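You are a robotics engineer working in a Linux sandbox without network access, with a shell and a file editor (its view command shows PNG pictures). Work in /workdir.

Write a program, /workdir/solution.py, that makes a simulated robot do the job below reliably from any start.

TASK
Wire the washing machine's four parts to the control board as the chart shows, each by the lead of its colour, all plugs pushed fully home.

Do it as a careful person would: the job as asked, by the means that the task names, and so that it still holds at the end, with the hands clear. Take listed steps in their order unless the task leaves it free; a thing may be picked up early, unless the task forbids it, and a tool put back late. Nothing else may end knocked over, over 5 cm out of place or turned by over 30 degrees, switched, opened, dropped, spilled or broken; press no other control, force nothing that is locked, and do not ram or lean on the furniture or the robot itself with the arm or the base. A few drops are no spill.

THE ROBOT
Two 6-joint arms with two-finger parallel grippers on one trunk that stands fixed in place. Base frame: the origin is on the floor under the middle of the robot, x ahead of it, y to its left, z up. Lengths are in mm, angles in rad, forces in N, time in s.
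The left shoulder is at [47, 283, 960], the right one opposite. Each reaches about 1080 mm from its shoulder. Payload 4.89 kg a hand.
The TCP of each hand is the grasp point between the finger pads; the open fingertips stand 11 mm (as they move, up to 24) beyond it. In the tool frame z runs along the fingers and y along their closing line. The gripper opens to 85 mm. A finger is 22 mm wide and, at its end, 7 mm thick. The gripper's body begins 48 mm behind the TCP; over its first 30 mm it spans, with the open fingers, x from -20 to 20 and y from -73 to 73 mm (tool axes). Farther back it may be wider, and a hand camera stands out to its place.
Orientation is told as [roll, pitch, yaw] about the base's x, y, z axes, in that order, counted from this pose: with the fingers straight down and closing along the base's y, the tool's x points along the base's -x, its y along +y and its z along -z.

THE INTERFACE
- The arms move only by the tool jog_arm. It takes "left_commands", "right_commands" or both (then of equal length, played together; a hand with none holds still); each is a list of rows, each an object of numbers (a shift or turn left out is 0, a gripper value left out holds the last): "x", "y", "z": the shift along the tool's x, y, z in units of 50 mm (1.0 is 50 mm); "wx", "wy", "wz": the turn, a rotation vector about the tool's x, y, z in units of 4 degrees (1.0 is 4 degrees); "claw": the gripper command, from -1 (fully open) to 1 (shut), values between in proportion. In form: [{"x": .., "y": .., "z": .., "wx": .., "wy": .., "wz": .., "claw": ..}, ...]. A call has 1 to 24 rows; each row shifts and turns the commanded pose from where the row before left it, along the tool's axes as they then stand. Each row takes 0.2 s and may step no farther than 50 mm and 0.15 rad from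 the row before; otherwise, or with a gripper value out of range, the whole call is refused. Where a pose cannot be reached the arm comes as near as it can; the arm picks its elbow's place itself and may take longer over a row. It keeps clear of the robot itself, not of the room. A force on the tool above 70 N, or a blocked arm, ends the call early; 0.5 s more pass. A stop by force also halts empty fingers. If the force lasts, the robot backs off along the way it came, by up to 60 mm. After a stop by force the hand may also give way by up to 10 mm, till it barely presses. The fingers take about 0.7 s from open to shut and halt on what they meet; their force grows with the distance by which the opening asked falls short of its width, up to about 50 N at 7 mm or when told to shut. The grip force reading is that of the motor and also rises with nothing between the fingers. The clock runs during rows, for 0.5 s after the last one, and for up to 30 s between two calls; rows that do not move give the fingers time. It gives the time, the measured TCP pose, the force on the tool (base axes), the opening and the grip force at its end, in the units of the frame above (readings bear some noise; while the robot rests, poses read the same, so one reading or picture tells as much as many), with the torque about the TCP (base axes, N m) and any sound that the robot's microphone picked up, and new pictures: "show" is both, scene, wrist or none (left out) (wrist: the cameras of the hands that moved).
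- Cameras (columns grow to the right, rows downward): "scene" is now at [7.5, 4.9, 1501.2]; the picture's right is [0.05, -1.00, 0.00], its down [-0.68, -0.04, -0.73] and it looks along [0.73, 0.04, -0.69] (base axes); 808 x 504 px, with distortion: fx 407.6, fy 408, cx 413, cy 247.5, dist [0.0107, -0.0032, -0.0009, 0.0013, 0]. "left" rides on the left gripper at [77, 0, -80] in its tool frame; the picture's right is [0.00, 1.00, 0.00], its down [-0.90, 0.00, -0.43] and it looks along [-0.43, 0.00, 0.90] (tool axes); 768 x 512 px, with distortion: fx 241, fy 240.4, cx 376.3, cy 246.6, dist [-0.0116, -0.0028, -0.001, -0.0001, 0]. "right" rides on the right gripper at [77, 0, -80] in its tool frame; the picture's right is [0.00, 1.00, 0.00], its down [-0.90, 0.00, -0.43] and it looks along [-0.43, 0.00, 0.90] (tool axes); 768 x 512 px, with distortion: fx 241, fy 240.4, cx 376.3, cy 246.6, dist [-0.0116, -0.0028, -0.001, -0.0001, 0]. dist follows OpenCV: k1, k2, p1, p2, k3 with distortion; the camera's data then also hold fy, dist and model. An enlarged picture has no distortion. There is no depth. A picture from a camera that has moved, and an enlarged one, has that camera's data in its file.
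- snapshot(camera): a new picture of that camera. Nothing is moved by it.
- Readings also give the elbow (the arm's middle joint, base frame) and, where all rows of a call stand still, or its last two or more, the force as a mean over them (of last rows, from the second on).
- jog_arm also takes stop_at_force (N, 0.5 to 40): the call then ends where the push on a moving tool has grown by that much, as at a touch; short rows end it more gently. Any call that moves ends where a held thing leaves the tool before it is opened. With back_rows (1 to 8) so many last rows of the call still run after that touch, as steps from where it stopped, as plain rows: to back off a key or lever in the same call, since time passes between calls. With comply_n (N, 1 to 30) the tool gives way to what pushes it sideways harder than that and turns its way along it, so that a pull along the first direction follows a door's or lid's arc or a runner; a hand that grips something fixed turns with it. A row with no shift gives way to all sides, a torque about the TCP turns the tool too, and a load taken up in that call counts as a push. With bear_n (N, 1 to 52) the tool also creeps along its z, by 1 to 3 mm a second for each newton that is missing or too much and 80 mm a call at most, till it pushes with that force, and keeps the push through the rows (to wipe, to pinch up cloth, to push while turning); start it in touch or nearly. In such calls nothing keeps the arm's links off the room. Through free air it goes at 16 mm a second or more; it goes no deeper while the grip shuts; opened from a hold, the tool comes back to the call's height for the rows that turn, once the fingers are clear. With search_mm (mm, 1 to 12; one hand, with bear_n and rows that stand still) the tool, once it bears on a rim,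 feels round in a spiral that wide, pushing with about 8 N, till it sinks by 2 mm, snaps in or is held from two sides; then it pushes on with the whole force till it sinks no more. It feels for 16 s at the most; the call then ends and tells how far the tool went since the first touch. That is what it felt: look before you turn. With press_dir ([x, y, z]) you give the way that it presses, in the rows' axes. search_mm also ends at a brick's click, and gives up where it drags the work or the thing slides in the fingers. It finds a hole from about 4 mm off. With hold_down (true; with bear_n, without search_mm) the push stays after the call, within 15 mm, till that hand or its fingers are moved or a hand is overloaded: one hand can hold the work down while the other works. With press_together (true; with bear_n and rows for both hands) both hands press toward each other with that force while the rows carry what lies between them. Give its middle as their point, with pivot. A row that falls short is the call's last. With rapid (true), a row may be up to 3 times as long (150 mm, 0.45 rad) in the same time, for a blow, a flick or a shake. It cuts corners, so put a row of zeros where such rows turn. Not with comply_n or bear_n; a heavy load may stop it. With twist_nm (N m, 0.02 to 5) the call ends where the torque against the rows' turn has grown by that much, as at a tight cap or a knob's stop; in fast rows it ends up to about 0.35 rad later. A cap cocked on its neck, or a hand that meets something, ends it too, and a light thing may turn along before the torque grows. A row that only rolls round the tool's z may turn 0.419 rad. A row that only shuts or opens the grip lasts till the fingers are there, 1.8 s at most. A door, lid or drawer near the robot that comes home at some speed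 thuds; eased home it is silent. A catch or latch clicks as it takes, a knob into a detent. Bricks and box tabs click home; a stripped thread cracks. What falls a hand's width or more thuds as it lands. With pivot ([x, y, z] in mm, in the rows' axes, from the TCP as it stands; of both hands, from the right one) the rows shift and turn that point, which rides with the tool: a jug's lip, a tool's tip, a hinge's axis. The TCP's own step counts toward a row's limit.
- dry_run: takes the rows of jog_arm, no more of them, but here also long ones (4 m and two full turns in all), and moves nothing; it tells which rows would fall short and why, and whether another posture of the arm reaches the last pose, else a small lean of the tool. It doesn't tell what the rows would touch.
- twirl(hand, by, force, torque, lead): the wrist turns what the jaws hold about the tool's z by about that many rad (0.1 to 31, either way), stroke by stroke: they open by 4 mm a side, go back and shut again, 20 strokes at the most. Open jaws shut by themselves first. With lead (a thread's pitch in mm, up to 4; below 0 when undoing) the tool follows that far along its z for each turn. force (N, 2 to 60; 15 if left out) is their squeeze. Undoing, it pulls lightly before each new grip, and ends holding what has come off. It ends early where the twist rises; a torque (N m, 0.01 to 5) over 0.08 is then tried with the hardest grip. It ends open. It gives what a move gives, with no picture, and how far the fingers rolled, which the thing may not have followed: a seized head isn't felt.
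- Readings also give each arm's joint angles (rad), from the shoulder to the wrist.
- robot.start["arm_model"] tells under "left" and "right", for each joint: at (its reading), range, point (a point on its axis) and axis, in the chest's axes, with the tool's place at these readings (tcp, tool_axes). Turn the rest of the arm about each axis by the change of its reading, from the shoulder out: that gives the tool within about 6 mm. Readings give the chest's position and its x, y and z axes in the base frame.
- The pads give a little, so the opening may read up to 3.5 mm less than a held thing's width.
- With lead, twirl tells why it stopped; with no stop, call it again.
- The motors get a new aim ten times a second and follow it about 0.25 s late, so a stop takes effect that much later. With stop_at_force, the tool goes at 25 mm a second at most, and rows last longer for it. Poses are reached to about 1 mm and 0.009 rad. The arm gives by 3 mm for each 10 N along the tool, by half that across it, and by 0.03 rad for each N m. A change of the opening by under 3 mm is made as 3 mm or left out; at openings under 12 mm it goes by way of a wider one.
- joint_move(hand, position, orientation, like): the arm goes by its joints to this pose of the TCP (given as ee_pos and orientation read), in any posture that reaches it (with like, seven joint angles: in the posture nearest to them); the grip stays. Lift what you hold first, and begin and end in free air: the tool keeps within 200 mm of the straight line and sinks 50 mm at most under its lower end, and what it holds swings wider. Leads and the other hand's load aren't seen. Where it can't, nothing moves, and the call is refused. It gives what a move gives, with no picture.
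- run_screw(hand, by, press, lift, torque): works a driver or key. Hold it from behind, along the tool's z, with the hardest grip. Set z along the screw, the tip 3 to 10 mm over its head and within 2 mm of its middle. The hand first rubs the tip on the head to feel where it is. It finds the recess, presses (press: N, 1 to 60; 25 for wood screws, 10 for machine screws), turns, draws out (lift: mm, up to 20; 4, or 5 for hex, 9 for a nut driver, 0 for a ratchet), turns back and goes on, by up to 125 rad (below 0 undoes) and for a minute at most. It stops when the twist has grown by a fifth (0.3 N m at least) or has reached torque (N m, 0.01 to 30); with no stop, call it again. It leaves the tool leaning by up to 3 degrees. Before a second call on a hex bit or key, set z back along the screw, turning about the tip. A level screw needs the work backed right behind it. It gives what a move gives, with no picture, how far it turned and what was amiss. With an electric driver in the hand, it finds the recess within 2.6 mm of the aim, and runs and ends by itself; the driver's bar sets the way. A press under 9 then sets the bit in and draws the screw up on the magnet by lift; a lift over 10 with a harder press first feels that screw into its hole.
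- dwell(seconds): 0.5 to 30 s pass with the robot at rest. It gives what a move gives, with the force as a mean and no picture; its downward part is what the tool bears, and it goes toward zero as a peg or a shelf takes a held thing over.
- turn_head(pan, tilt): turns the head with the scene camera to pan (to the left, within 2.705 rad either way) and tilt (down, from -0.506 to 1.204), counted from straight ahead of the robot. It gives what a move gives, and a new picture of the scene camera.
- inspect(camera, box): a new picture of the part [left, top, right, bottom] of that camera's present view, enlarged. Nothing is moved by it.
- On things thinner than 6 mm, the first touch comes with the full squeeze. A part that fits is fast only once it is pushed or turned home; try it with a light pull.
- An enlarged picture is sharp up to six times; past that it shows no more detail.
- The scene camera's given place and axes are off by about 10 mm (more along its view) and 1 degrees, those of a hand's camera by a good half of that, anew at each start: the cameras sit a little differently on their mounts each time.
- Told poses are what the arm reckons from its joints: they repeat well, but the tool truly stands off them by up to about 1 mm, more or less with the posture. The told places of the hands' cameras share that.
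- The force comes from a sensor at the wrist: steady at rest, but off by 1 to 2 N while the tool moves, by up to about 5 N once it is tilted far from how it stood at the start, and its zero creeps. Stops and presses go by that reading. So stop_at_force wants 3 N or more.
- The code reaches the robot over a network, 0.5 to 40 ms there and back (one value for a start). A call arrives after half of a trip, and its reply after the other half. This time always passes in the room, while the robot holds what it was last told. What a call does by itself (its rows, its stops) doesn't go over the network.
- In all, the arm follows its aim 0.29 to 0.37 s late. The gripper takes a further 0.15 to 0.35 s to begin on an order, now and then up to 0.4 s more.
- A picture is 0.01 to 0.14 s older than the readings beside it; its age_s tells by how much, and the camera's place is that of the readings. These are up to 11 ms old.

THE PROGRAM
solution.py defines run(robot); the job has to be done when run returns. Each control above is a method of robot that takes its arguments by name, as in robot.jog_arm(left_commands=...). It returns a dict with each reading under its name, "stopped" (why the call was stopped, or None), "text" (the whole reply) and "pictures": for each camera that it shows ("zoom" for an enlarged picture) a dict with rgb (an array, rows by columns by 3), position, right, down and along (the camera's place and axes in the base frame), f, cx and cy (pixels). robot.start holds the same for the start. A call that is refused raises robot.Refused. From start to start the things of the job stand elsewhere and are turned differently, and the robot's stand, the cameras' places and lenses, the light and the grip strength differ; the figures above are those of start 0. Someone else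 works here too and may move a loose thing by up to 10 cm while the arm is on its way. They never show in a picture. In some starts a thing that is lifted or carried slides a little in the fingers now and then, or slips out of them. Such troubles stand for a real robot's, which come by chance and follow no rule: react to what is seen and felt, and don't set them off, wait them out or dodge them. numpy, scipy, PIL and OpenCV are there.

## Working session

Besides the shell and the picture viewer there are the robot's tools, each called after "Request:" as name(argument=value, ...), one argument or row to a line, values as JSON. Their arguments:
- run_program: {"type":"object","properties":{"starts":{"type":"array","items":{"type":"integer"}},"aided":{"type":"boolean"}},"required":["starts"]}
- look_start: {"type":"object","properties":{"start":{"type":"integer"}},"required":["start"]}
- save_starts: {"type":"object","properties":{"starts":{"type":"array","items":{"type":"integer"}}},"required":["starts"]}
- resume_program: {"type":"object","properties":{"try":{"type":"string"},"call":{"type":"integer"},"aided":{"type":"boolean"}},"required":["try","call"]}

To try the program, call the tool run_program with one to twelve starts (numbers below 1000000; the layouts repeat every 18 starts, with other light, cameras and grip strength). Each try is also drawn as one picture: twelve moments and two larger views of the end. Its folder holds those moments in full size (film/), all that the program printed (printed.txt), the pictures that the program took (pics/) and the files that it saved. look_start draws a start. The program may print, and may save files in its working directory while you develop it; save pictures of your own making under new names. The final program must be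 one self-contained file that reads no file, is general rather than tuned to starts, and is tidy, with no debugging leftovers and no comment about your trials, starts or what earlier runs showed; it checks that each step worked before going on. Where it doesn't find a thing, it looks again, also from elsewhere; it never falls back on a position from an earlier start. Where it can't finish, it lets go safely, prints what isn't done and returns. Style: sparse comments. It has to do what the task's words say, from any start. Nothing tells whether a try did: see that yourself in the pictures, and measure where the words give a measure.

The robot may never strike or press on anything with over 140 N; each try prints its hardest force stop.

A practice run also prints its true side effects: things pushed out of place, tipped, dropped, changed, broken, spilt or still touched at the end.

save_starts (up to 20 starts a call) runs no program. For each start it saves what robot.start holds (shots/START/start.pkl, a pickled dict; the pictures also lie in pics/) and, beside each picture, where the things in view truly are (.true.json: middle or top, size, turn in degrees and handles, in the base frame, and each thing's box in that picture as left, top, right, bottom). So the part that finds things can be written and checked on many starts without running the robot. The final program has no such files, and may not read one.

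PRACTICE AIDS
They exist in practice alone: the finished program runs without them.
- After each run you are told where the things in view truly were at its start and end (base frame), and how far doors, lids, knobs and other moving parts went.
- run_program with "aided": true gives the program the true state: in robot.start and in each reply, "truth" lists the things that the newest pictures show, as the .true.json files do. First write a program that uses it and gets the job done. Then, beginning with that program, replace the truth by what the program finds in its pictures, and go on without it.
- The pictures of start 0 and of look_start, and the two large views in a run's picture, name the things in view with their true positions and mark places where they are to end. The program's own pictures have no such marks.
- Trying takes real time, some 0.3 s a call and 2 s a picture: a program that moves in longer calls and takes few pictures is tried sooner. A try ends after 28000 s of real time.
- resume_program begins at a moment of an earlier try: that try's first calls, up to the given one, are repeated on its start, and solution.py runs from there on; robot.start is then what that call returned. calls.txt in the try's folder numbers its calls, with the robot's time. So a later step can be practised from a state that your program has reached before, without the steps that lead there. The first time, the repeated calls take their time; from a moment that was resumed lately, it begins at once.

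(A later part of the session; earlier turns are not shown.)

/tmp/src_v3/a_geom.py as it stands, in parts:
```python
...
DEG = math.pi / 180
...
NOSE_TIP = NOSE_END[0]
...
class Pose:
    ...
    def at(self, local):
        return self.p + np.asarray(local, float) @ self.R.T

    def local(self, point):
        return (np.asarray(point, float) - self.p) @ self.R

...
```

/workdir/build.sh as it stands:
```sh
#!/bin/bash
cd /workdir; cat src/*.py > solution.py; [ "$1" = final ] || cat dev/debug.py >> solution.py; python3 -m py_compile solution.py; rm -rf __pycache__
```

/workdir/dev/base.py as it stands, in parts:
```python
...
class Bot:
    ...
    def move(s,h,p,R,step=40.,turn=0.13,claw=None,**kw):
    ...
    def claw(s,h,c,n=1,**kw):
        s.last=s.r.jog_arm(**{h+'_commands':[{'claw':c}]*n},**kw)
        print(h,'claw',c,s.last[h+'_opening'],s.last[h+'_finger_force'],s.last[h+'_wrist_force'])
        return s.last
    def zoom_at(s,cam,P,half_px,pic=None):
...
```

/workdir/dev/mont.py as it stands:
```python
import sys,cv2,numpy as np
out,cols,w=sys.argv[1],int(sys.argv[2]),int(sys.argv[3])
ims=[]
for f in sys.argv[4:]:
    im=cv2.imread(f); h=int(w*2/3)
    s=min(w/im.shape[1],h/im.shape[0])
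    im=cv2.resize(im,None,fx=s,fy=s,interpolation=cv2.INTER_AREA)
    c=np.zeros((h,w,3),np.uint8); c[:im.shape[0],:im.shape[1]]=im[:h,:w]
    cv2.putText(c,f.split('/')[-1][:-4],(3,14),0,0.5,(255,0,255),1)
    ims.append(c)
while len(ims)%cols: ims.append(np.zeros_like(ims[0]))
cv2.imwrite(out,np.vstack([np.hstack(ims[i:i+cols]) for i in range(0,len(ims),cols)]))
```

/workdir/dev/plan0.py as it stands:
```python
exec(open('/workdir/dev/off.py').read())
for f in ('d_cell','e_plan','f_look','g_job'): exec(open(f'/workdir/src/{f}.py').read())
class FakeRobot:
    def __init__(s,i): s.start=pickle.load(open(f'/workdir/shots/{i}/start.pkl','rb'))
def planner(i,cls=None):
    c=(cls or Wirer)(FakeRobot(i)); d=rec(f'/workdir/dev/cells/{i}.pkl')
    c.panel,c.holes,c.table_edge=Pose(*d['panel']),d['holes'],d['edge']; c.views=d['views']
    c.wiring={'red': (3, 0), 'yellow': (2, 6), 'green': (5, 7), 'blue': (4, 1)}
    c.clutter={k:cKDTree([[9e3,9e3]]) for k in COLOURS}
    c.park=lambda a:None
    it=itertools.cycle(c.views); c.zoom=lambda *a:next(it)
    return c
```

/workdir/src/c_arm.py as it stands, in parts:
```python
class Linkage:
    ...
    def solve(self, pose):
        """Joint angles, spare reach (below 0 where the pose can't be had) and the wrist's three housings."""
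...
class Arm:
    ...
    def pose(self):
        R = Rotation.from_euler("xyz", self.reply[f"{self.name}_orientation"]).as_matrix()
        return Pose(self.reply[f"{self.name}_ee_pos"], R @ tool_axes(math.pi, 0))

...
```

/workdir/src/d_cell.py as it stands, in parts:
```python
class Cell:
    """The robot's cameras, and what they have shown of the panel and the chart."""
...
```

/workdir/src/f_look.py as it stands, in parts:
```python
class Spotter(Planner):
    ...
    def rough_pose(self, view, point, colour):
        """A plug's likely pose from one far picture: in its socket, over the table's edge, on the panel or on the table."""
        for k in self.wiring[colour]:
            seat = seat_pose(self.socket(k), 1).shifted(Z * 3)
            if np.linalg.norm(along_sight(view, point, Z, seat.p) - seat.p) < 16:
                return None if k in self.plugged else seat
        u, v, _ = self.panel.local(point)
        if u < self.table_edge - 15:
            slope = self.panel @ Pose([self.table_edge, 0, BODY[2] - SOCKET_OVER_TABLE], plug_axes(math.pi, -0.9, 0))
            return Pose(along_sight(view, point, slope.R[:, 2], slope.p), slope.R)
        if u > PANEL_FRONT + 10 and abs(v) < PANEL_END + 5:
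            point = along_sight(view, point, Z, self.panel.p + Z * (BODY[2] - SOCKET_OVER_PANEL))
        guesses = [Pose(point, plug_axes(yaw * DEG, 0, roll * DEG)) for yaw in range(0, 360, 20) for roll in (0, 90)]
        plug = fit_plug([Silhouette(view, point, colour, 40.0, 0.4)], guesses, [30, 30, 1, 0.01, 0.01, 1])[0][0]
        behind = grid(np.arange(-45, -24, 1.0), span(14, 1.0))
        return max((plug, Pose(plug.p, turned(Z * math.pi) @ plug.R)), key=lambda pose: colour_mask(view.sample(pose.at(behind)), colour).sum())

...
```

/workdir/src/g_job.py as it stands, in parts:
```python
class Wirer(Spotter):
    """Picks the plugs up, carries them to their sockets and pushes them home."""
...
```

```bash
cd /workdir && sed -i 's/guesses = \[Pose(point, plug_axes(yaw \* DEG, 0, roll \* DEG)) for yaw in range(0, 360, 20) for roll in (0, 90)\]/guesses = [Pose(point, plug_axes(yaw * DEG, 0, 0)) for yaw in range(0, 360, 20)]/' src/f_look.py && (python3 dev/p3.py 2 3 4 5 6 7 8 > /tmp/p3a.txt & python3 dev/p3.py 9 10 11 12 13 14 15 16 17 > /tmp/p3b.txt; wait); cat /tmp/p3a.txt /tmp/p3b.txt | awk '/==/{print;next}{gsub(/[(]'"'"'|'"'"'|, False[)]| +/," "); gsub(/ +/," "); print}' | cut -c1-75 | paste -sd'|' | sed 's/==/\n==/g'
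```

```text
== layout 2 [ 840. -111.]| green (-197,-5,-91) right , 58 cost 1.2 -> 7 spin 1 lane -197 [5s]| green (-107,-13,125) right , 52 cost 0.6 -> 5 spin -35 lane -107 [0s]| blue (-193,80,-95) right , 58 cost 1.2 -> 4 spin 5 lane -193 [4s]| blue (-150,210,135) left , 40 cost 1.0 -> 1 spin -45 lane -150 [0s]| yellow (-136,-27,81) right , 15 cost 1.8 shift to (-160,160,87) [4s]| yellow (-160,160,87) left , 58 cost 0.2 -> 2 spin 3 lane -160 [2s]| yellow (-165,-152,-138) right , 58 cost 0.2 -> 6 spin 48 lane -165 [0s]| red (-89,-95,105) right , 15 cost 2.5 shift to (-160,280,100) [2s]| red (-101,-63,-80) right , 58 cost 0.8 -> 3 spin -10 lane -101 [1s]| red (-153,256,135) left , 40 cost 0.8 -> 0 spin -45 lane -153 [0s]|
== layout 3 [890.  39.]| blue (-161,83,-93) left , 15 cost 4.0 shift to (-130,-120,-89) [7s]| blue (-130,-120,-89) right , 46 cost 2.4 -> 4 spin -1 lane -130 [5s]| blue (-141,216,132) left , 40 cost 1.3 -> 1 spin -42 lane -141 [0s]| red (-197,-15,102) left , 15 cost 3.9 shift to (-160,280,93) [5s]| red (-144,-68,-87) right , 40 cost 1.4 -> 3 spin -3 lane -144 [3s]| red (-157,253,136) left , 46 cost 0.6 -> 0 spin -46 lane -157 [0s]| green (-121,28,-95) right , 0 cost 4.5 shift to (-160,-320,-95) [4s]| green (-132,27,85) left , 52 cost 2.3 -> 5 spin 5 lane -132 [2s]| green (-159,-300,-137) right , 46 cost 1.2 -> 7 spin 47 lane -159 [0s]| yellow (-166,-121,104) right , 15 cost 4.6 shift to (-160,80,98) [2s]| yellow (-113,-265,-82) right , 58 cost 3.0 -> 6 spin -8 lane -113 [2s]| yellow (-156,60,136) left , 15 cost 4.9 shift to (-106,87,112) [0s]| yellow (-106,87,112) left , 15 cost 5.5 shift to (-106,87,112) [0s]| yellow (-106,87,112) left , 15 cost 6.1 shift to (-106,87,112) [0s]| yellow (-106,87,112) left , 15 cost 6.7 shift to (-106,87,112) [0s]| yellow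 (-106,87,112) left , 15 cost 7.3 shift to (-106,87,112) [0s]|
== layout 4 [841. -10.]| yellow (-170,-135,104) right , 15 cost 3.3 shift to (-160,80,97) [7s]| yellow (-160,80,97) left , 58 cost 1.8 -> 2 spin -7 lane -190 [5s]| yellow (-109,-184,-125) right , 40 cost 0.9 -> 6 spin 35 lane -109 [0s]| green (-128,-32,-89) right , 15 cost 3.1 shift to (-160,-320,-93) [5s]| green (-144,28,87) left , 58 cost 0.9 -> 5 spin 3 lane -144 [3s]| green (-160,-299,-137) right , 58 cost 0.2 -> 7 spin 47 lane -160 [0s]| red (-86,-84,100) right , 15 cost 2.8 shift to (-160,280,99) [3s]| red (-108,-64,-81) right , 58 cost 1.0 -> 3 spin -9 lane -108 [1s]| red (-153,256,135) left , 52 cost 0.7 -> 0 spin -45 lane -153 [0s]| blue (-162,120,-111) left , 15 cost 2.8 shift to (-160,-120,-101) [2s]| blue (-160,-120,-101) right , 58 cost 1.2 -> 4 spin 11 lane -160 [1s]| blue (-109,232,125) left , 46 cost 0.5 -> 1 spin -35 lane -109 [0s]|
== layout 5 [840. -61.]| blue (-173,29,-97) right , 52 cost 1.1 -> 4 spin 7 lane -190 [6s]| blue (-126,224,129) left , 40 cost 0.7 -> 1 spin -39 lane -126 [0s]| green (-72,85,-87) left , 15 cost 2.1 shift to (-130,-80,-95) [5s]| green (-130,-80,-95) right , 58 cost 0.6 -> 7 spin 5 lane -190 [3s]| green (-127,-22,129) right , 58 cost 0.6 -> 5 spin -39 lane -127 [0s]| red (-81,-37,97) right , 15 cost 2.3 shift to (-160,280,99) [4s]| red (-104,-63,-81) right , 58 cost 0.6 -> 3 spin -9 lane -104 [2s]| red (-153,256,135) left , 46 cost 0.6 -> 0 spin -45 lane -153 [0s]| yellow (-138,-149,111) right , 15 cost 2.5 shift to (-160,160,100) [2s]| yellow (-160,160,100) left , 58 cost 0.8 -> 2 spin -10 lane -160 [1s]| yellow (-109,-184,-125) right , 46 cost 0.5 -> 6 spin 35 lane -109 [0s]|
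== layout 6 [890. -61.]| yellow (-195,-8,97) left , 15 cost 3.4 shift to (-160,160,90) [7s]| yellow (-160,160,90) left , 58 cost 1.9 -> 2 spin -0 lane -160 [5s]| yellow (-156,-158,-136) right , 40 cost 0.8 -> 6 spin 46 lane -156 [0s]| green (-141,-47,-95) right , 46 cost 3.4 -> 7 spin 5 lane -141 [5s]| green (-113,-16,126) right , 46 cost 4.0 -> 5 spin 144 lane -113 [0s]| red (-94,-90,97) right , 35 cost 4.4 shift to (-100,320,93) [4s]| red (-84,-28,-87) right , 40 cost 1.9 -> 3 spin -3 lane -190 [3s]| red (-99,284,123) left , 34 cost 1.0 -> 0 spin -33 lane -99 [0s]| blue (-138,100,-90) left , 15 cost 4.5 shift to (-130,-80,-89) [2s]| blue (-130,-80,-89) right , 58 cost 3.0 -> 4 spin -1 lane -190 [2s]| blue (-126,224,129) left , 15 cost 4.4 shift to (-169,197,128) [0s]| blue (-169,197,128) left , 40 cost 1.0 -> 1 spin -38 lane -169 [0s]|
== layout 7 [840. -10.]| blue (-189,41,-91) right , 46 cost 2.1 -> 4 spin 1 lane -190 [7s]| blue (-153,208,135) left , 46 cost 1.6 -> 1 spin -45 lane -153 [0s]| yellow (-193,-59,99) left , 15 cost 2.2 shift to (-160,160,92) [6s]| yellow (-160,160,92) left , 58 cost 0.7 -> 2 spin -2 lane -160 [3s]| yellow (-148,-163,-134) right , 46 cost 0.6 -> 6 spin 44 lane -148 [0s]| green (-119,76,-88) right , 15 cost 2.6 shift to (-160,-320,-92) [4s]| green (-149,28,88) left , 58 cost 0.8 -> 5 spin 2 lane -149 [2s]| green (-160,-299,-137) right , 58 cost 0.2 -> 7 spin 47 lane -160 [0s]| red (-102,-56,93) right , 15 cost 2.1 shift to (-160,280,95) [2s]| red (-127,-66,-85) right , 58 cost 0.3 -> 3 spin -5 lane -127 [0s]| red (-155,254,136) left , 58 cost 0.4 -> 0 spin -46 lane -155 [0s]|
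== layout 8 [841. -11.]| blue (-162,34,-82) right , 52 cost 1.0 -> 4 spin -8 lane -190 [6s]| blue (-161,203,137) left , 52 cost 0.6 -> 1 spin -47 lane -161 [0s]| red (-102,-59,86) right , 15 cost 2.2 shift to (-130,280,92) [5s]| red (-120,-68,-88) right , 58 cost 1.5 -> 3 spin -2 lane -120 [3s]| red (-132,268,130) left , 52 cost 0.3 -> 0 spin -40 lane -132 [0s]| yellow (-139,-53,85) left , 15 cost 2.1 shift to (-160,80,92) [3s]| yellow (-160,80,92) left , 58 cost 0.7 -> 2 spin -2 lane -190 [2s]| yellow (-129,-174,-130) right , 46 cost 0.7 -> 6 spin 40 lane -129 [0s]| green (-105,93,-100) right , 15 cost 3.0 shift to (-160,-320,-97) [2s]| green (-120,26,83) left , 58 cost 0.8 -> 5 spin 7 lane -120 [0s]| green (-158,-301,-137) right , 58 cost 0.2 -> 7 spin 47 lane -158 [0s]|
== layout 9 [840. -11.]| blue (-199,16,-89) right , 52 cost 0.8 -> 4 spin -1 lane -199 [5s]| blue (-160,203,137) left , 52 cost 0.5 -> 1 spin -47 lane -160 [0s]| yellow (-152,12,87) left , 46 cost 1.1 -> 2 spin 3 lane -190 [4s]| yellow (-144,-166,-133) right , 46 cost 0.6 -> 6 spin 43 lane -144 [0s]| red (-94,-92,93) right , 15 cost 2.1 shift to (-160,280,95) [4s]| red (-127,-66,-85) right , 58 cost 0.4 -> 3 spin -5 lane -127 [2s]| red (-156,254,136) left , 58 cost 0.4 -> 0 spin -46 lane -156 [0s]| green (-99,57,-102) right , 15 cost 2.8 shift to (-160,-320,-98) [2s]| green (-110,24,82) left , 58 cost 0.9 -> 5 spin 8 lane -110 [0s]| green (-156,-302,-136) right , 58 cost 0.2 -> 7 spin 46 lane -156 [0s]|
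== layout 10 [890. -12.]| blue (-194,75,-100) left , 15 cost 3.2 shift to (-160,-40,-93) [7s]| blue (-160,-40,-93) right , 46 cost 1.7 -> 4 spin 3 lane -190 [5s]| blue (-125,224,129) left , 40 cost 1.1 -> 1 spin -39 lane -125 [0s]| red (-115,-22,93) right , 15 cost 2.7 shift to (-160,280,95) [5s]| red (-128,-67,-85) right , 52 cost 1.1 -> 3 spin -5 lane -128 [3s]| red (-156,254,136) left , 40 cost 0.8 -> 0 spin -46 lane -156 [0s]| yellow (-167,-92,92) right , 15 cost 2.8 shift to (-160,160,91) [4s]| yellow (-160,160,91) left , 58 cost 1.2 -> 2 spin -1 lane -160 [2s]| yellow (-154,-160,-136) right , 40 cost 1.2 -> 6 spin 46 lane -154 [0s]| green (-72,50,-92) left , 15 cost 4.6 shift to (-160,-160,-100) [2s]| green (-160,-160,-100) right , 58 cost 3.0 -> 7 spin 10 lane -190 [2s]| green (-117,-18,127) right , 40 cost 4.2 -> 5 spin 143 lane -117 [0s]|
== layout 11 [840. -10.]| green (-192,-3,-100) right , 15 cost 2.9 shift to (-160,-320,-92) [7s]| green (-147,28,88) left , 52 cost 1.2 -> 5 spin 2 lane -147 [4s]| green (-160,-299,-137) right , 58 cost 0.2 -> 7 spin 47 lane -160 [0s]| blue (-166,69,-98) left , 15 cost 2.0 shift to (-160,-40,-90) [5s]| blue (-160,-40,-90) right , 58 cost 0.6 -> 4 spin 0 lane -190 [3s]| blue (-136,218,131) left , 46 cost 0.5 -> 1 spin -41 lane -136 [0s]| red (-117,-70,91) right , 15 cost 2.8 shift to (-130,280,91) [4s]| red (-124,-68,-89) right , 58 cost 0.5 -> 3 spin -1 lane -124 [2s]| red (-133,268,130) left , 52 cost 0.3 -> 0 spin -40 lane -133 [0s]| yellow (-176,-98,98) left , 15 cost 2.3 shift to (-160,120,98) [2s]| yellow (-160,120,98) left , 58 cost 0.7 -> 2 spin -8 lane -190 [1s]| yellow (-105,-185,-124) right , 40 cost 0.7 -> 6 spin 34 lane -105 [0s]|
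== layout 12 [840.  -9.]| blue (-196,66,-95) right , 40 cost 2.4 -> 4 spin 5 lane -196 [7s]| blue (-143,214,133) left , 46 cost 1.5 -> 1 spin -43 lane -143 [0s]| yellow (-85,-25,82) left , 15 cost 2.2 shift to (-160,120,94) [5s]| yellow (-160,120,94) left , 58 cost 0.7 -> 2 spin -4 lane -190 [3s]| yellow (-125,-176,-129) right , 46 cost 0.7 -> 6 spin 39 lane -125 [0s]| green (-131,-31,-92) right , 15 cost 2.6 shift to (-160,-320,-93) [4s]| green (-139,27,87) left , 58 cost 0.9 -> 5 spin 3 lane -139 [2s]| green (-159,-300,-137) right , 58 cost 0.2 -> 7 spin 47 lane -159 [0s]| red (-74,-89,87) right , 15 cost 2.1 shift to (-160,280,95) [2s]| red (-131,-67,-85) right , 58 cost 0.3 -> 3 spin -5 lane -131 [0s]| red (-156,254,136) left , 58 cost 0.3 -> 0 spin -46 lane -156 [0s]|
== layout 13 [840. -11.]| yellow (-164,-26,86) left , 40 cost 1.3 -> 2 spin 4 lane -190 [5s]| yellow (-155,-159,-136) right , 46 cost 0.6 -> 6 spin 46 lane -155 [0s]| blue (-158,77,-87) left , 15 cost 2.0 shift to (-160,-40,-88) [5s]| blue (-160,-40,-88) right , 58 cost 0.6 -> 4 spin -2 lane -190 [3s]| blue (-146,213,134) left , 46 cost 0.5 -> 1 spin -44 lane -146 [0s]| red (-89,-49,90) right , 15 cost 2.1 shift to (-160,280,95) [4s]| red (-127,-66,-85) right , 58 cost 0.4 -> 3 spin -5 lane -127 [2s]| red (-155,254,136) left , 52 cost 0.4 -> 0 spin -46 lane -155 [0s]| green (-95,51,-92) right , 15 cost 2.7 shift to (-160,-320,-95) [2s]| green (-127,26,85) left , 58 cost 0.9 -> 5 spin 5 lane -127 [1s]| green (-158,-301,-137) right , 58 cost 0.2 -> 7 spin 47 lane -158 [0s]|
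== layout 14 [842. -60.]| green (-163,-11,-94) right , 58 cost 0.7 -> 7 spin 4 lane -190 [6s]| green (-145,-33,134) right , 58 cost 0.7 -> 5 spin -44 lane -145 [0s]| yellow (-166,-97,92) right , 15 cost 2.1 shift to (-160,160,91) [5s]| yellow (-160,160,91) left , 58 cost 0.4 -> 2 spin -1 lane -160 [3s]| yellow (-152,-161,-135) right , 52 cost 0.4 -> 6 spin 45 lane -152 [0s]| red (-104,-107,96) right , 15 cost 2.4 shift to (-160,280,96) [4s]| red (-123,-66,-84) right , 58 cost 0.6 -> 3 spin -6 lane -123 [2s]| red (-155,255,136) left , 46 cost 0.6 -> 0 spin -46 lane -155 [0s]| blue (-80,151,-102) left , 15 cost 4.3 shift to (-160,-120,-102) [2s]| blue (-160,-120,-102) right , 58 cost 2.7 -> 4 spin 12 lane -160 [1s]| blue (-103,234,124) left , 40 cost 0.8 -> 1 spin -34 lane -103 [0s]|
== layout 15 [841. -10.]| blue (-180,53,-94) right , 40 cost 1.4 -> 4 spin 4 lane -190 [5s]| blue (-141,216,132) left , 46 cost 0.5 -> 1 spin -42 lane -141 [0s]| red (-116,-31,90) left , 15 cost 2.2 shift to (-130,280,92) [5s]| red (-120,-68,-88) right , 58 cost 0.5 -> 3 spin -2 lane -120 [3s]| red (-132,268,130) left , 52 cost 0.3 -> 0 spin -40 lane -132 [0s]| yellow (-138,-107,88) right , 15 cost 2.2 shift to (-160,80,91) [4s]| yellow (-160,80,91) left , 58 cost 0.7 -> 2 spin -1 lane -190 [2s]| yellow (-133,-172,-131) right , 46 cost 0.7 -> 6 spin 41 lane -133 [0s]| green (-110,92,-98) right , 15 cost 3.0 shift to (-160,-320,-96) [2s]| green (-125,26,84) left , 58 cost 0.9 -> 5 spin 6 lane -125 [0s]| green (-158,-301,-137) right , 58 cost 0.2 -> 7 spin 47 lane -158 [0s]|
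== layout 16 [841.  90.]| yellow (-135,20,86) left , 15 cost 2.5 shift to (-130,80,87) [6s]| yellow (-150,-267,-93) right , 58 cost 1.0 -> 6 spin 3 lane -150 [4s]| yellow (-137,72,131) left , 40 cost 1.3 -> 2 spin -41 lane -137 [0s]| red (-118,-69,101) left , 34 cost 1.9 -> 0 spin -11 lane -190 [5s]| red (-129,29,-130) left , 58 cost 0.9 -> 3 spin 40 lane -129 [0s]| green (-184,-39,-100) left , 15 cost 2.2 shift to (-160,-360,-92) [4s]| green (-146,-12,88) left , 58 cost 0.5 -> 5 spin 2 lane -146 [2s]| green (-147,-308,-134) right , 52 cost 0.5 -> 7 spin 44 lane -147 [0s]| blue (-79,126,-93) left , 58 cost 4.1 -> 1 spin 3 lane -190 [2s]| blue (-70,439,117) left , 52 cost 2.3 -> 4 spin -27 lane -70 [0s]|
== layout 17 [840. -11.]| blue (-203,44,-94) right , 46 cost 2.2 -> 4 spin 4 lane -203 [7s]| blue (-148,211,134) left , 46 cost 1.6 -> 1 spin -44 lane -148 [0s]| green (-159,26,-96) right , 15 cost 2.5 shift to (-160,-320,-92) [5s]| green (-145,28,88) left , 52 cost 0.8 -> 5 spin 2 lane -145 [3s]| green (-160,-299,-137) right , 58 cost 0.2 -> 7 spin 47 lane -160 [0s]| yellow (-91,-38,86) right , 15 cost 2.3 shift to (-160,160,95) [4s]| yellow (-160,160,95) left , 58 cost 0.7 -> 2 spin -5 lane -160 [2s]| yellow (-135,-171,-131) right , 46 cost 0.6 -> 6 spin 41 lane -135 [0s]| red (-76,-99,89) right , 15 cost 2.1 shift to (-160,280,95) [2s]| red (-128,-67,-85) right , 58 cost 0.4 -> 3 spin -5 lane -128 [0s]| red (-156,254,136) left , 58 cost 0.4 -> 0 spin -46 lane -156 [0s]<string>:56: RuntimeWarning: divide by zero encountered in divide
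<string>:56: RuntimeWarning: divide by zero encountered in divide
```

```bash
cd /workdir && cat > dev/debug.py <<'EOF'


# ---- debug hooks
np.set_printoptions(precision=1, suppress=True, linewidth=200)
import functools, time as _time, pickle as _pk
_W = [None]
_F = open('trace.txt', 'w')
def _pl(v):
    c = _W[0]; e = Rotation.from_matrix(c.panel.R.T @ v.R).as_euler('xyz') / DEG; p = c.panel.local(v.p)
    return f"({p[0]:.0f},{p[1]:.0f},{p[2] + 47:.0f}|{e[2]:.0f},{-e[1]:.0f},{e[0]:.0f})"
def _f(v):
    if isinstance(v, Pose): return _pl(v)
    if isinstance(v, Move): return f"Move({v.cost:.1f} {_f(v.grasp)} {_f(v.goal @ v.grasp.grip if isinstance(v.goal, Pose) else v.goal)})"
    if isinstance(v, Grasp): return f"{v.arm.name[0]}{v.kind[1]}{'f' if v.kind[2] else ''}w{v.width:.0f}"
    if isinstance(v, Arm): return v.name
    if isinstance(v, View): return 'view'
    if isinstance(v, (tuple, list)): return '(' + ', '.join(_f(x) for x in v[:6]) + ')'
    if isinstance(v, float): return f'{v:.2f}'
    return str(v)
def _out(*a): print(*a, file=_F, flush=True)
_print = print
def print(*a, **k):
    _print(*a, **k)
    if not k: _print('PRINT', *a, file=_F, flush=True)
class _Spy:
    def __init__(s, r): s.r, s.start, s.n, s.truth, s.clock = r, r.start, 0, None, 0
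    def __getattr__(s, k):
        f = getattr(s.r, k)
        def g(**kw):
            r = f(**kw); s.n += 1; s.clock = r.get('clock', s.clock)
            if r.get('truth'): s.truth = r['truth']
            ex = [l for l in r['text'].split('\n') if l.startswith(('heard', 'stopped', 'the '))]
            if k == 'jog_arm':
                h = 'left' if 'left_commands' in kw else 'right'
                if ex or r['stopped'] or 'bear_n' in kw:
                    _out(f'      [{s.n}]', kw.get('bear_n', ''), np.array(r[h + '_ee_pos']), 'F', np.array(r[h + '_wrist_force']), 'o', r[h + '_opening'], ' / '.join(e[:90] for e in ex))
            return r
        return g
def _log(*a): _out(f'[{_W[0].robot.n} {_W[0].robot.clock:.0f}s]', *a)
def _trace(cls, name, args=True, after=None):
    f = getattr(cls, name)
    def g(self, *a, **k):
        try: r = f(self, *a, **k)
        except Trouble as t:
            _log(name, 'TROUBLE', t); raise
        _log(name, _f(a) if args else '', '->', _f(r) if after is None else after(self, a, r))
        return r
    setattr(cls, name, g)
_fit = fit_plug; _shares = []
def fit_plug(*a, **k):
    r = _fit(*a, **k); _shares.append(r[0]); return r
def _truth(self, p):
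    t = [t for t in self.robot.truth or [] if 'plug' in t['name']]
    if not t or p is None: return ''
    t = min(t, key=lambda t: np.linalg.norm(t['centre'] - p.p))
    return f"err {p.at(3 * X) - t['centre']} true {t['yaw']} {t['tilt']} {t['foot_top_z']}"
def _g(g): return 'None' if g is None else f"{g.p} {math.atan2(g.R[0, 0], g.R[2, 0]) / DEG:.1f}"
def _vd(v):
    d = dict(v.__dict__); d['told'] = (v.told.p, v.told.R); d['pose'] = (v.pose.p, v.pose.R)
    d['rgb'] = cv2.imencode('.png', v.rgb)[1].tobytes(); return d
def _save(kind, **d):
    c = _W[0]; d['truth'] = c.robot.truth; d['call'] = c.robot.n
    d.update(panel=(c.panel.p, c.panel.R), holes=c.holes, plugged=dict(c.plugged), edge=c.table_edge)
    _pk.dump(d, open(f'rec_{c.robot.n:03d}_{kind}.pkl', 'wb'))
_Z = []
_zoom = Cell.zoom
def _zoom2(self, *a):
    _Z.append(_zoom(self, *a)); del _Z[:-3]; return _Z[-1]
Cell.zoom = _zoom2
def _over(s, a, r):
    _save('over', views=[_vd(v) for v in _Z[-2:]])
    return ' '.join(c[0] + ':' + ''.join(_f(p) for p in ps) for c, ps in r.items() if ps)
def _again(s, a, r):
    _save('again', view=_vd(_Z[-1]), plug=(a[1].p, a[1].R))
    return f"{_shares[-1][0].p - a[1].p} {_shares[-1][1]:.2f} {_truth(s, r)}"
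def _held(s, a, r):
    _save('held', view=_vd(_Z[-1]), tool=(a[0].pose.p, a[0].pose.R), grip=(a[1].p, a[1].R), arm=a[0].name)
    return f"{_g(a[1])} => {_g(r)} {_shares[-1][1]:.2f} open {a[0].opening} {_truth(s, r and a[0].pose @ r)}"
def _gap(s, a, r):
    _save('gap', view=_vd(a[0]), target=a[1])
    return f"{a[1]} {_f(r)} {_shares[-1][1]:.2f}"
_lp = locate_plug
def locate_plug(views, near, colour, table, taken):
    r = _lp(views, near, colour, table, taken); _log('locate', _f(r), _truth(_W[0], r[0]))
    _save('loose', views=[_vd(v) for v in views], near=near, colour=colour, table=table, taken=taken, out=r[0] and (r[0].p, r[0].R)); return r
_trace(Spotter, 'look_over_table', False, _over)
_trace(Spotter, 'look_again', False, _again)
_trace(Spotter, 'measure_grip', False, _held)
_trace(Spotter, 'gap_under', False, _gap)
_trace(Spotter, 'is_home')
_trace(Wirer, 'pick', False, lambda s, a, r: f"{_f(a[0])} open {a[0].arm.opening} F {a[0].arm.reply[a[0].arm.name + '_finger_force']} dgrip {r.p - a[0].grip.p}")
_trace(Wirer, 'enter', False, lambda s, a, r: f"{r} tip {a[2].local((a[0].pose @ a[1]).at(NOSE_TIP * X))} spare {a[0].linkage.solve(a[0].pose)[1]:.0f}")
_trace(Wirer, 'push_home', False, lambda s, a, r: f"{a[1]} snap {a[0].heard_snap}")
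_trace(Wirer, 'lay_down', False, lambda s, a, r: '')
_trace(Wirer, 'put_back', False, lambda s, a, r: '')
_trace(Cell, 'survey', False, lambda s, a, r: f"{s.panel.p}")
_att = Wirer.attempt
def _attempt(self, *a, **k):
    _log('ATTEMPT', _f(a))
    bm = self.best_move
    def best(*b):
        m = bm(*b); _log(_f(m)); return m
    self.best_move = best
    try: return _att(self, *a, **k)
    finally: del self.best_move
Wirer.attempt = _attempt
_init = Wirer.__init__
def _init2(self, robot):
    _init(self, _Spy(robot)); _W[0] = self
Wirer.__init__ = _init2
EOF
./build.sh
```

```text
(no output)
```

Request:
run_program(
  starts=[9],
  aided=true,
)

```text
start 9: the program crashed; ended at 233 s after 113 calls; force stops 1, the hardest at 83 N; side effects: none; picture: runs/014_start9/film.png
truly, at the start (base frame, mm): red lead middle [754.0, -276.0, 743.0]; red plug middle [745.0, -100.0, 747.0], turned 3.0 degrees; red plug middle [763.0, -452.0, 747.0], turned -177.0 degrees; blue lead middle [640.0, 180.0, 743.0]; blue plug middle [641.0, 356.0, 747.0], turned 0.0 degrees; blue plug middle [640.0, 3.0, 747.0], turned 180.0 degrees; yellow lead middle [680.0, -173.0, 743.0]; yellow plug middle [688.0, 4.0, 747.0], turned -2.0 degrees; yellow plug middle [673.0, -349.0, 747.0], turned 178.0 degrees; green lead middle [766.0, 218.0, 743.0]; green plug middle [817.0, 388.0, 747.0], turned -13.0 degrees; green plug middle [740.0, 44.0, 747.0], turned 167.0 degrees
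truly, at the end (base frame, mm): red lead middle [754.0, -276.0, 743.0]; red plug middle [745.0, -100.0, 747.0], turned 3.0 degrees; red plug middle [763.0, -452.0, 747.0], turned -177.0 degrees; blue lead middle [893.0, 89.0, 809.0]; blue plug middle [878.0, 235.0, 789.0], turned 28.0 degrees; blue plug middle [839.0, -34.0, 797.0], turned -180.0 degrees; yellow lead middle [788.0, -54.0, 799.0]; yellow plug middle [840.0, 61.0, 796.0], turned 0.0 degrees; yellow plug middle [699.0, -191.0, 748.0], turned 143.0 degrees; green lead middle [766.0, 218.0, 743.0]; green plug middle [817.0, 388.0, 747.0], turned -13.0 degrees; green plug middle [740.0, 44.0, 747.0], turned 167.0 degrees; wiring chart middle [1126.0, 45.0, 873.0], turned -77.0 degrees
Traceback (most recent call last):
  File "solution.py", line 1374, in run
    Wirer(robot).wire()
    ~~~~~~~~~~~~~~~~~^^
  File "solution.py", line 1361, in wire
    for colour, spot, tail in self.choose(self.look_over_table())[:1]:
                                          ~~~~~~~~~~~~~~~~~~~~^^
  File "solution.py", line 1417, in g
    try: r = f(self, *a, **k)
             ~^^^^^^^^^^^^^^^
  File "solution.py", line 1127, in look_over_table
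    self.park(arm)
    ~~~~~~~~~^^^^^
  File "solution.py", line 726, in park
    self.fly(arm, place)
    ~~~~~~~~^^^^^^^^^^^^
  File "solution.py", line 721, in fly
    raise Trouble(f"the {arm.name} hand can't get to {np.round(goal.p)}")
<run_path>.Trouble: the left hand can't get to [ 500.  520. 1000.]
```

```bash
cd /workdir; cat runs/014_start9/trace.txt; wc -l solution.py
```

```text
[33 74s] survey  -> [840.3 -11.4 786.2]
[38 74s] look_over_table  -> r:(-77,-440,8|-85,-1,-0)(-94,-92,7|93,0,-0) y:(-166,-336,7|-91,0,-0)(-152,12,8|87,0,0) g:(-23,397,8|78,0,0)(-99,57,8|-102,0,-0) b:(-199,364,8|89,0,0)(-199,16,7|-90,-0,0)
[38 74s] ATTEMPT (blue, (-199,16,7|-90,-0,0), (-199,364,8|89,0,0))
[44 92s] locate ((-200,16,8|-90,0,0), 0.69) err [ 0.6 -1.1  0.1] true 180.0 90 [740.0, 755.0]
[44 92s] Move(0.8 r52w18 4)
[48 106s] look_again  -> [-1.  -0.2 -0. ] 0.88 err [-0.3 -1.3  0.1] true 180.0 90 [740.0, 755.0]
[51 111s] pick  -> r52w18 open 18.0 F 47.0 dgrip [0.4 0.  0. ]
[54 118s] measure_grip  -> [-2.   0.  26.4] 38.0 => [-2.4 -0.2 25.9] 38.0 0.83 open 18.0 err [ 0.3 -0.2 -0.4] true 180.0 1 [794.0, 839.0]
[57 124s] enter  -> True tip [ 0.2  0.9 -7.4] spare 118
      [58] 30 [840.2 -52.8 816. ] F [-6.5  0.3 29.3] o 18.0 heard: snap
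      [59] 2 [840.2 -52.4 816.2] F [-0.2  1.1  3.4] o 18.0 
[61 132s] push_home  -> 4 snap True
[64 136s] look_over_table  -> r:(-77,-440,8|-85,-1,-0)(-94,-92,8|93,0,-0) y:(-166,-336,7|-91,0,-0)(-152,12,8|87,0,-0) g:(-23,397,7|76,1,-0)(-99,57,7|-103,0,0) b:(-154,219,7|125,0,-0)(88,-16,19|-63,0,0)
[64 136s] ATTEMPT (blue, (-154,219,7|125,0,-0), None)
[70 145s] locate ((-155,219,8|124,0,0), 0.67) err [ 0.8 -0.1  0.1] true 34.0 90 [740.0, 755.0]
[70 145s] Move(0.2 l58w18 1)
[73 154s] look_again  -> [ 0.3 -0.1 -0. ] 0.80 err [ 1.2 -0.2  0.1] true 34.0 90 [740.0, 755.0]
[76 159s] pick  -> l58w18 open 18.0 F 46.2 dgrip [-0.2  0.   0.2]
[79 166s] measure_grip  -> [-4.   0.  25.9] 32.0 => [-3.4  0.6 26.8] 32.0 0.69 open 18.0 err [ 0.6 -0.8  0.1] true 0.0 1 [794.0, 839.0]
[82 172s] enter  -> True tip [ 0.3 -0.7 -6.7] spare 138
      [83] 30 [840.  176.6 819. ] F [-7.1 -0.1 28.9] o 18.0 heard: snap
      [84] 2 [840.  176.1 819.3] F [-1.2  1.6  3.7] o 18.0 
[86 180s] push_home  -> 1 snap True
[89 184s] look_over_table  -> r:(-77,-440,8|-85,-1,-1)(-94,-92,8|93,0,0) y:(-166,-336,8|-91,0,-0)(-152,12,7|87,0,0) g:(-24,397,7|76,1,-0)(-99,57,7|-102,0,0)
[89 184s] ATTEMPT (yellow, (-152,12,7|87,0,0), (-166,-336,8|-91,0,-0))
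[95 197s] locate ((-152,12,8|88,0,-1), 0.72) err [ 0.6 -0.5  0.4] true -2.0 90 [740.0, 755.0]
[95 197s] Move(1.1 l46w18 2)
[99 207s] look_again  -> [-0.1 -0.4  0. ] 0.79 err [ 0.6 -0.9  0.4] true -2.0 90 [740.0, 755.0]
[102 212s] pick  -> l46w18 open 18.0 F 46.8 dgrip [ 0.7 -0.  -0.2]
[105 218s] measure_grip  -> [-0.3 -0.  26.5] 44.0 => [ 0.1  0.8 26.9] 44.0 0.69 open 18.0 err [0.7 0.5 0.6] true 0.0 1 [793.0, 838.0]
      [108]  [839.8  79.  824.4] F [-0.1 -0.1  1. ] o 18.0 stopped in row 10 (left hand): the force on the tool changed by as much as was asked; the 
[108 225s] enter  -> True tip [ 0.3 -0.4 -6.2] spare 129
      [109] 30 [840.2  79.8 818.1] F [-7.3  3.7 22.6] o 18.0 heard: snap
      [110] 2 [840.2  79.5 818.4] F [-1.7  2.9  2.1] o 18.0 
[112 232s] push_home  -> 2 snap True
      [113]  [763.4 127.9 868. ] F [ 0.8  0.9 -2.6] o 26.8 heard: pop, thud / stopped in row 2 (left hand): the force on the tool passed its limit at 83 N (the readings
[113 233s] look_over_table TROUBLE the left hand can't get to [ 500.  520. 1000.]
1484 solution.py
```

View /workdir/runs/014_start9/film.png

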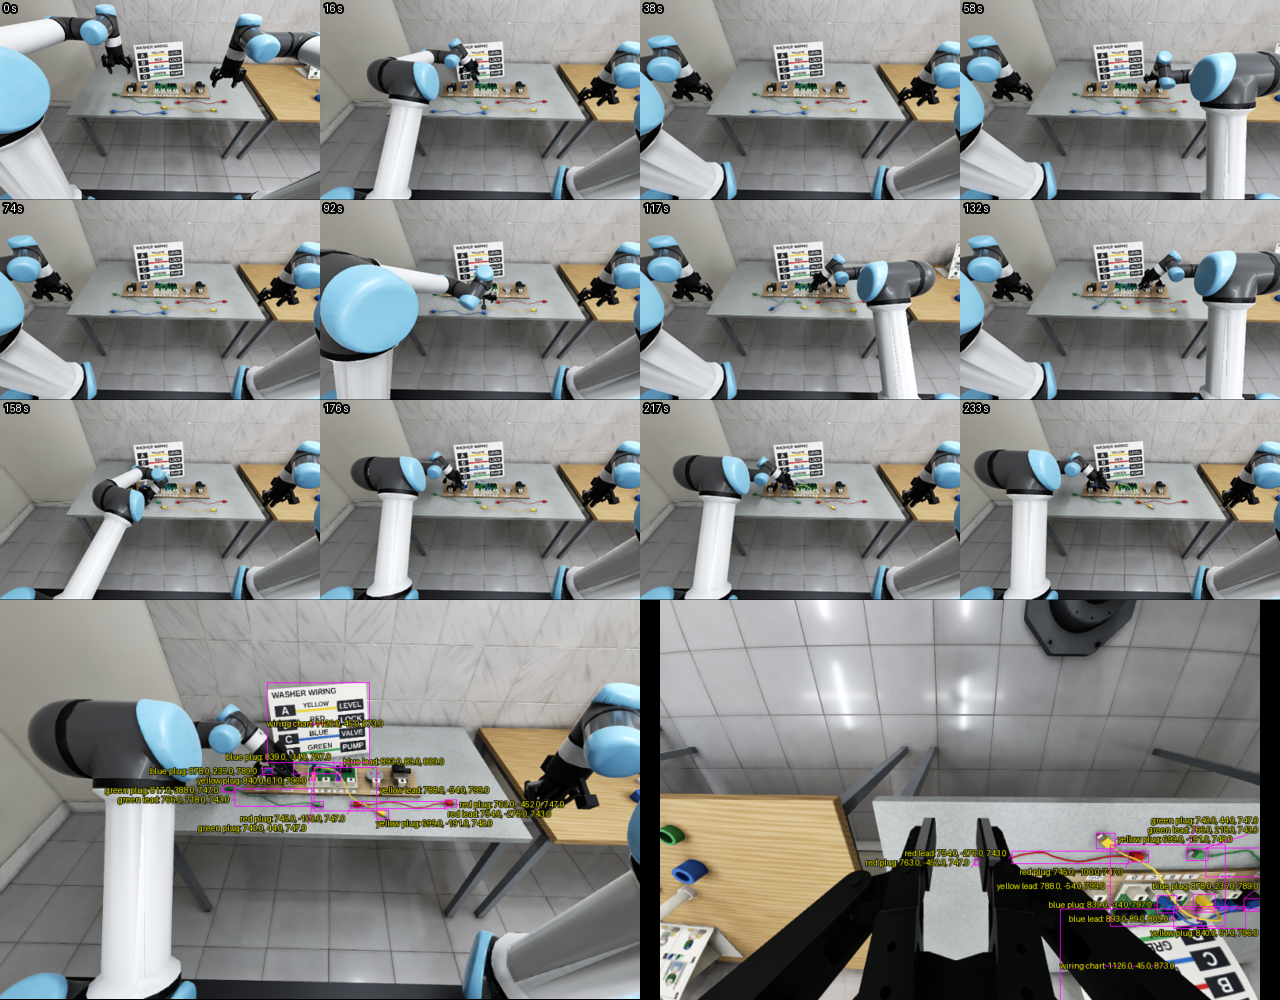

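```bash
cd /workdir && ls runs/014_start9/film runs/014_start9/pics | tail -60 | tr '\n' ' '; tail -8 runs/014_start9/calls.txt | cut -c1-300
```

```text
030_right.json 030_right.png 033_right.json 033_right.png 036_right.json 036_right.png 039_right.json 039_right.png 040_zoom.json 040_zoom.png 041_zoom.json 041_zoom.png 044_zoom.json 044_zoom.png 045_zoom.json 045_zoom.png 046_zoom.json 046_zoom.png 047_zoom.json 047_zoom.png 048_zoom.json 048_zoom.png 051_zoom.json 051_zoom.png 053_zoom.json 053_zoom.png 056_zoom.json 056_zoom.png 062_zoom.json 062_zoom.png 069_zoom.json 069_zoom.png 080_zoom.json 080_zoom.png 081_zoom.json 081_zoom.png 084_zoom.json 084_zoom.png 086_zoom.json 086_zoom.png 088_zoom.json 088_zoom.png 092_zoom.json 092_zoom.png 099_zoom.json 099_zoom.png 110_zoom.json 110_zoom.png 111_zoom.json 111_zoom.png 114_zoom.json 114_zoom.png 116_zoom.json 116_zoom.png 118_zoom.json 118_zoom.png 123_zoom.json 123_zoom.png 130_zoom.json 130_zoom.png 106 219.7 s jog_arm
107 222.1 s jog_arm
108 225.0 s jog_arm
109 226.6 s jog_arm
110 227.8 s jog_arm
111 228.8 s jog_arm
112 231.8 s jog_arm
113 232.7 s jog_arm
```

```bash
cd /workdir && ls runs/014_start9/film; python3 - <<'EOF'
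import cv2,glob,numpy as np
R='/workdir/runs/014_start9/'
a=cv2.imread(R+'pics/110_zoom.png'); b=cv2.imread(R+'pics/111_zoom.png'); c=cv2.imread(R+'pics/130_zoom.png')
fs=sorted(glob.glob(R+'film/*.png')); print(fs, [cv2.imread(f).shape for f in fs[-3:]])
e=cv2.imread([f for f in fs if 'scene' in f or True][11]); 
h,w=e.shape[:2]
e=cv2.resize(e[int(h*.2):int(h*.55),int(w*.3):int(w*.65)],(808,504),interpolation=cv2.INTER_CUBIC)
cv2.imwrite('v/a.png',np.vstack([np.hstack([b,a]),np.hstack([cv2.resize(c,(808,504)),e])]))
EOF
```

```text
00_0s.png
01_16s.png
02_38s.png
03_58s.png
04_74s.png
05_92s.png
06_117s.png
07_132s.png
08_158s.png
09_176s.png
10_217s.png
11_233s.png
['/workdir/runs/014_start9/film/00_0s.png', '/workdir/runs/014_start9/film/01_16s.png', '/workdir/runs/014_start9/film/02_38s.png', '/workdir/runs/014_start9/film/03_58s.png', '/workdir/runs/014_start9/film/04_74s.png', '/workdir/runs/014_start9/film/05_92s.png', '/workdir/runs/014_start9/film/06_117s.png', '/workdir/runs/014_start9/film/07_132s.png', '/workdir/runs/014_start9/film/08_158s.png', '/workdir/runs/014_start9/film/09_176s.png', '/workdir/runs/014_start9/film/10_217s.png', '/workdir/runs/014_start9/film/11_233s.png'] [(400, 640, 3), (400, 640, 3), (400, 640, 3)]
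```

View /workdir/v/a.png

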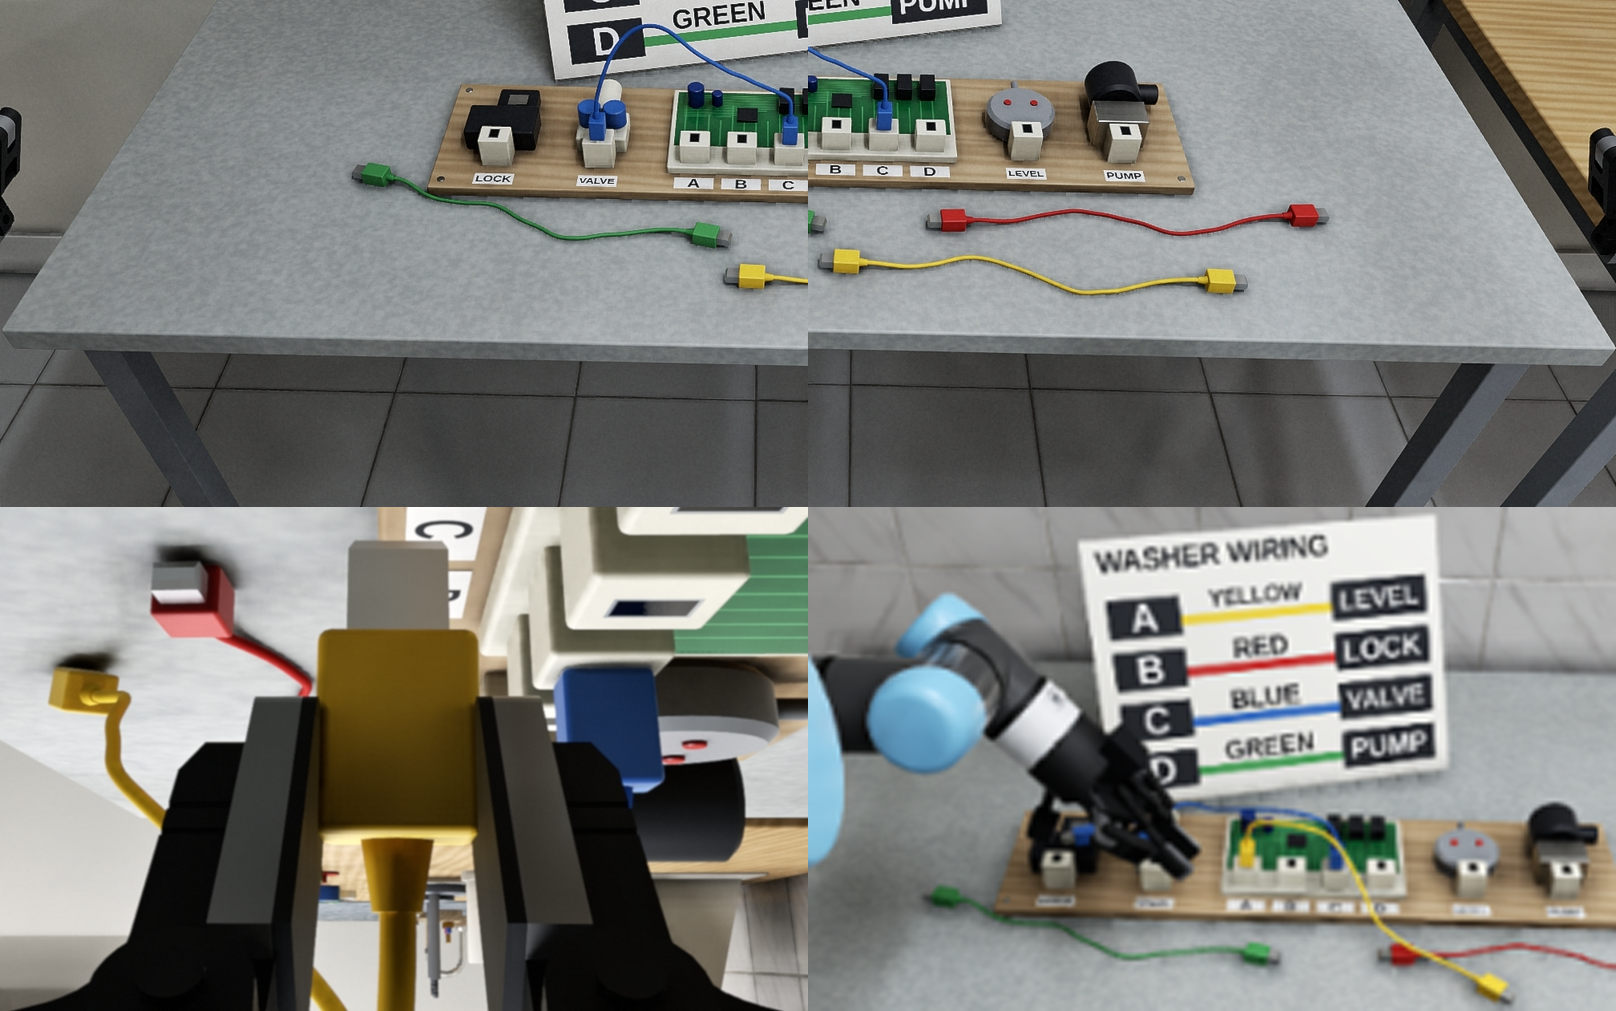

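```bash
cd /workdir && cat > dev/x1.py <<'EOF'

def TA(heading,tilt):
    h,t=math.radians(heading),math.radians(tilt); l=np.array([math.cos(h),math.sin(h),0])
    x=l*math.cos(t)+Z*math.sin(t); z=l*math.sin(t)-Z*math.cos(t); return np.c_[x,np.cross(z,x),z]
def run(robot):
    b=Bot(robot); b.quiet=True
    b.move('right',[780,-230,1000],TA(180,0)); b.move('right',[900,-150,930],TA(250,-45))
    b.quiet=False
    ims=[]
    def shot(t):
        P=[840,130,850]
        a=b.zoom_at('right',P,110)['pictures']['zoom']['rgb']; c=b.zoom_at('scene',P,75)['pictures']['zoom']['rgb']
        cv2.imwrite(f'x_{len(ims)}_{t}_r.png',a[:,:,::-1]); cv2.imwrite(f'x_{len(ims)}_{t}_s.png',c[:,:,::-1]); ims.append(1)
    shot('pushed')
    b.claw('left',1-27/42.5); shot('open')
    p,R=b.pose('left'); b.cmd['left']=(p,R)
    b.move('left',p-35*R[:,2],R,10); shot('back35')
    b.move('left',p-65*R[:,2]-40*X,R,10); shot('half')
    b.move('left',p-95*R[:,2]-80*X,R,10,stop_at_force=5); shot('front')
EOF
cat dev/base.py dev/x1.py > solution.py
```

```text
(no output)
```

Request:
resume_program(
  try="014_start9",
  call=110,
)

```text
start 9: the program ran to its end; ended at 240 s after 26 calls; force stops 0; side effects: blue washer lead is still touched; picture: runs/015_start9/film.png
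truly, at the start (base frame, mm): red lead middle [754.0, -276.0, 743.0]; red plug middle [745.0, -100.0, 747.0], turned 3.0 degrees; red plug middle [763.0, -452.0, 747.0], turned -177.0 degrees; blue lead middle [640.0, 180.0, 743.0]; blue plug middle [641.0, 356.0, 747.0], turned 0.0 degrees; blue plug middle [640.0, 3.0, 747.0], turned 180.0 degrees; yellow lead middle [680.0, -173.0, 743.0]; yellow plug middle [688.0, 4.0, 747.0], turned -2.0 degrees; yellow plug middle [673.0, -349.0, 747.0], turned 178.0 degrees; green lead middle [766.0, 218.0, 743.0]; green plug middle [817.0, 388.0, 747.0], turned -13.0 degrees; green plug middle [740.0, 44.0, 747.0], turned 167.0 degrees
truly, at the end (base frame, mm): red lead middle [754.0, -276.0, 743.0]; red plug middle [745.0, -100.0, 747.0], turned 3.0 degrees; red plug middle [763.0, -452.0, 747.0], turned -177.0 degrees; blue lead middle [842.0, 95.0, 868.0]; blue plug middle [840.0, 160.0, 796.0], turned 0.0 degrees; blue plug middle [840.0, -34.0, 796.0], turned 180.0 degrees; yellow lead middle [788.0, -54.0, 799.0]; yellow plug middle [840.0, 61.0, 796.0], turned 0.0 degrees; yellow plug middle [699.0, -191.0, 748.0], turned 143.0 degrees; green lead middle [766.0, 218.0, 743.0]; green plug middle [817.0, 388.0, 747.0], turned -13.0 degrees; green plug middle [740.0, 44.0, 747.0], turned 167.0 degrees; wiring chart middle [1126.0, 45.0, 873.0], turned -77.0 degrees
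left claw 0.3647058823529412 26.8 0.0 [-0.5, 0.1, 0.4]
left -> [840.  104.3 843.4] err [-0.6 -2.4 -3.5] [ 0.35  0.65 -0.35] F [-3.3, -1.7, -4.3] t 236.6 
left -> [799.9 125.4 864.7] err [-2.8 -9.  -9.1] [ 0.75  1.93 -1.76] F [-1.6, -15.4, -14.6] t 238.5 
left -> [759.9 146.4 886.1] err [ 27.6 -30.8 -30.9] [ 0.81  3.21 -2.94] F [-0.6, -5.0, -5.4] t 240.0 stopped in row 3 (left hand): the force on the tool changed by as much as was asked; the commanded pose now lies on the row's line, as far along as the tool got
```

```bash
cd /workdir && python3 dev/mont.py v/a.png 3 600 runs/015_start9/x_{0,2,3}*_r.png runs/015_start9/x_{0,2,3}*_s.png
```

```text
(no output)
```

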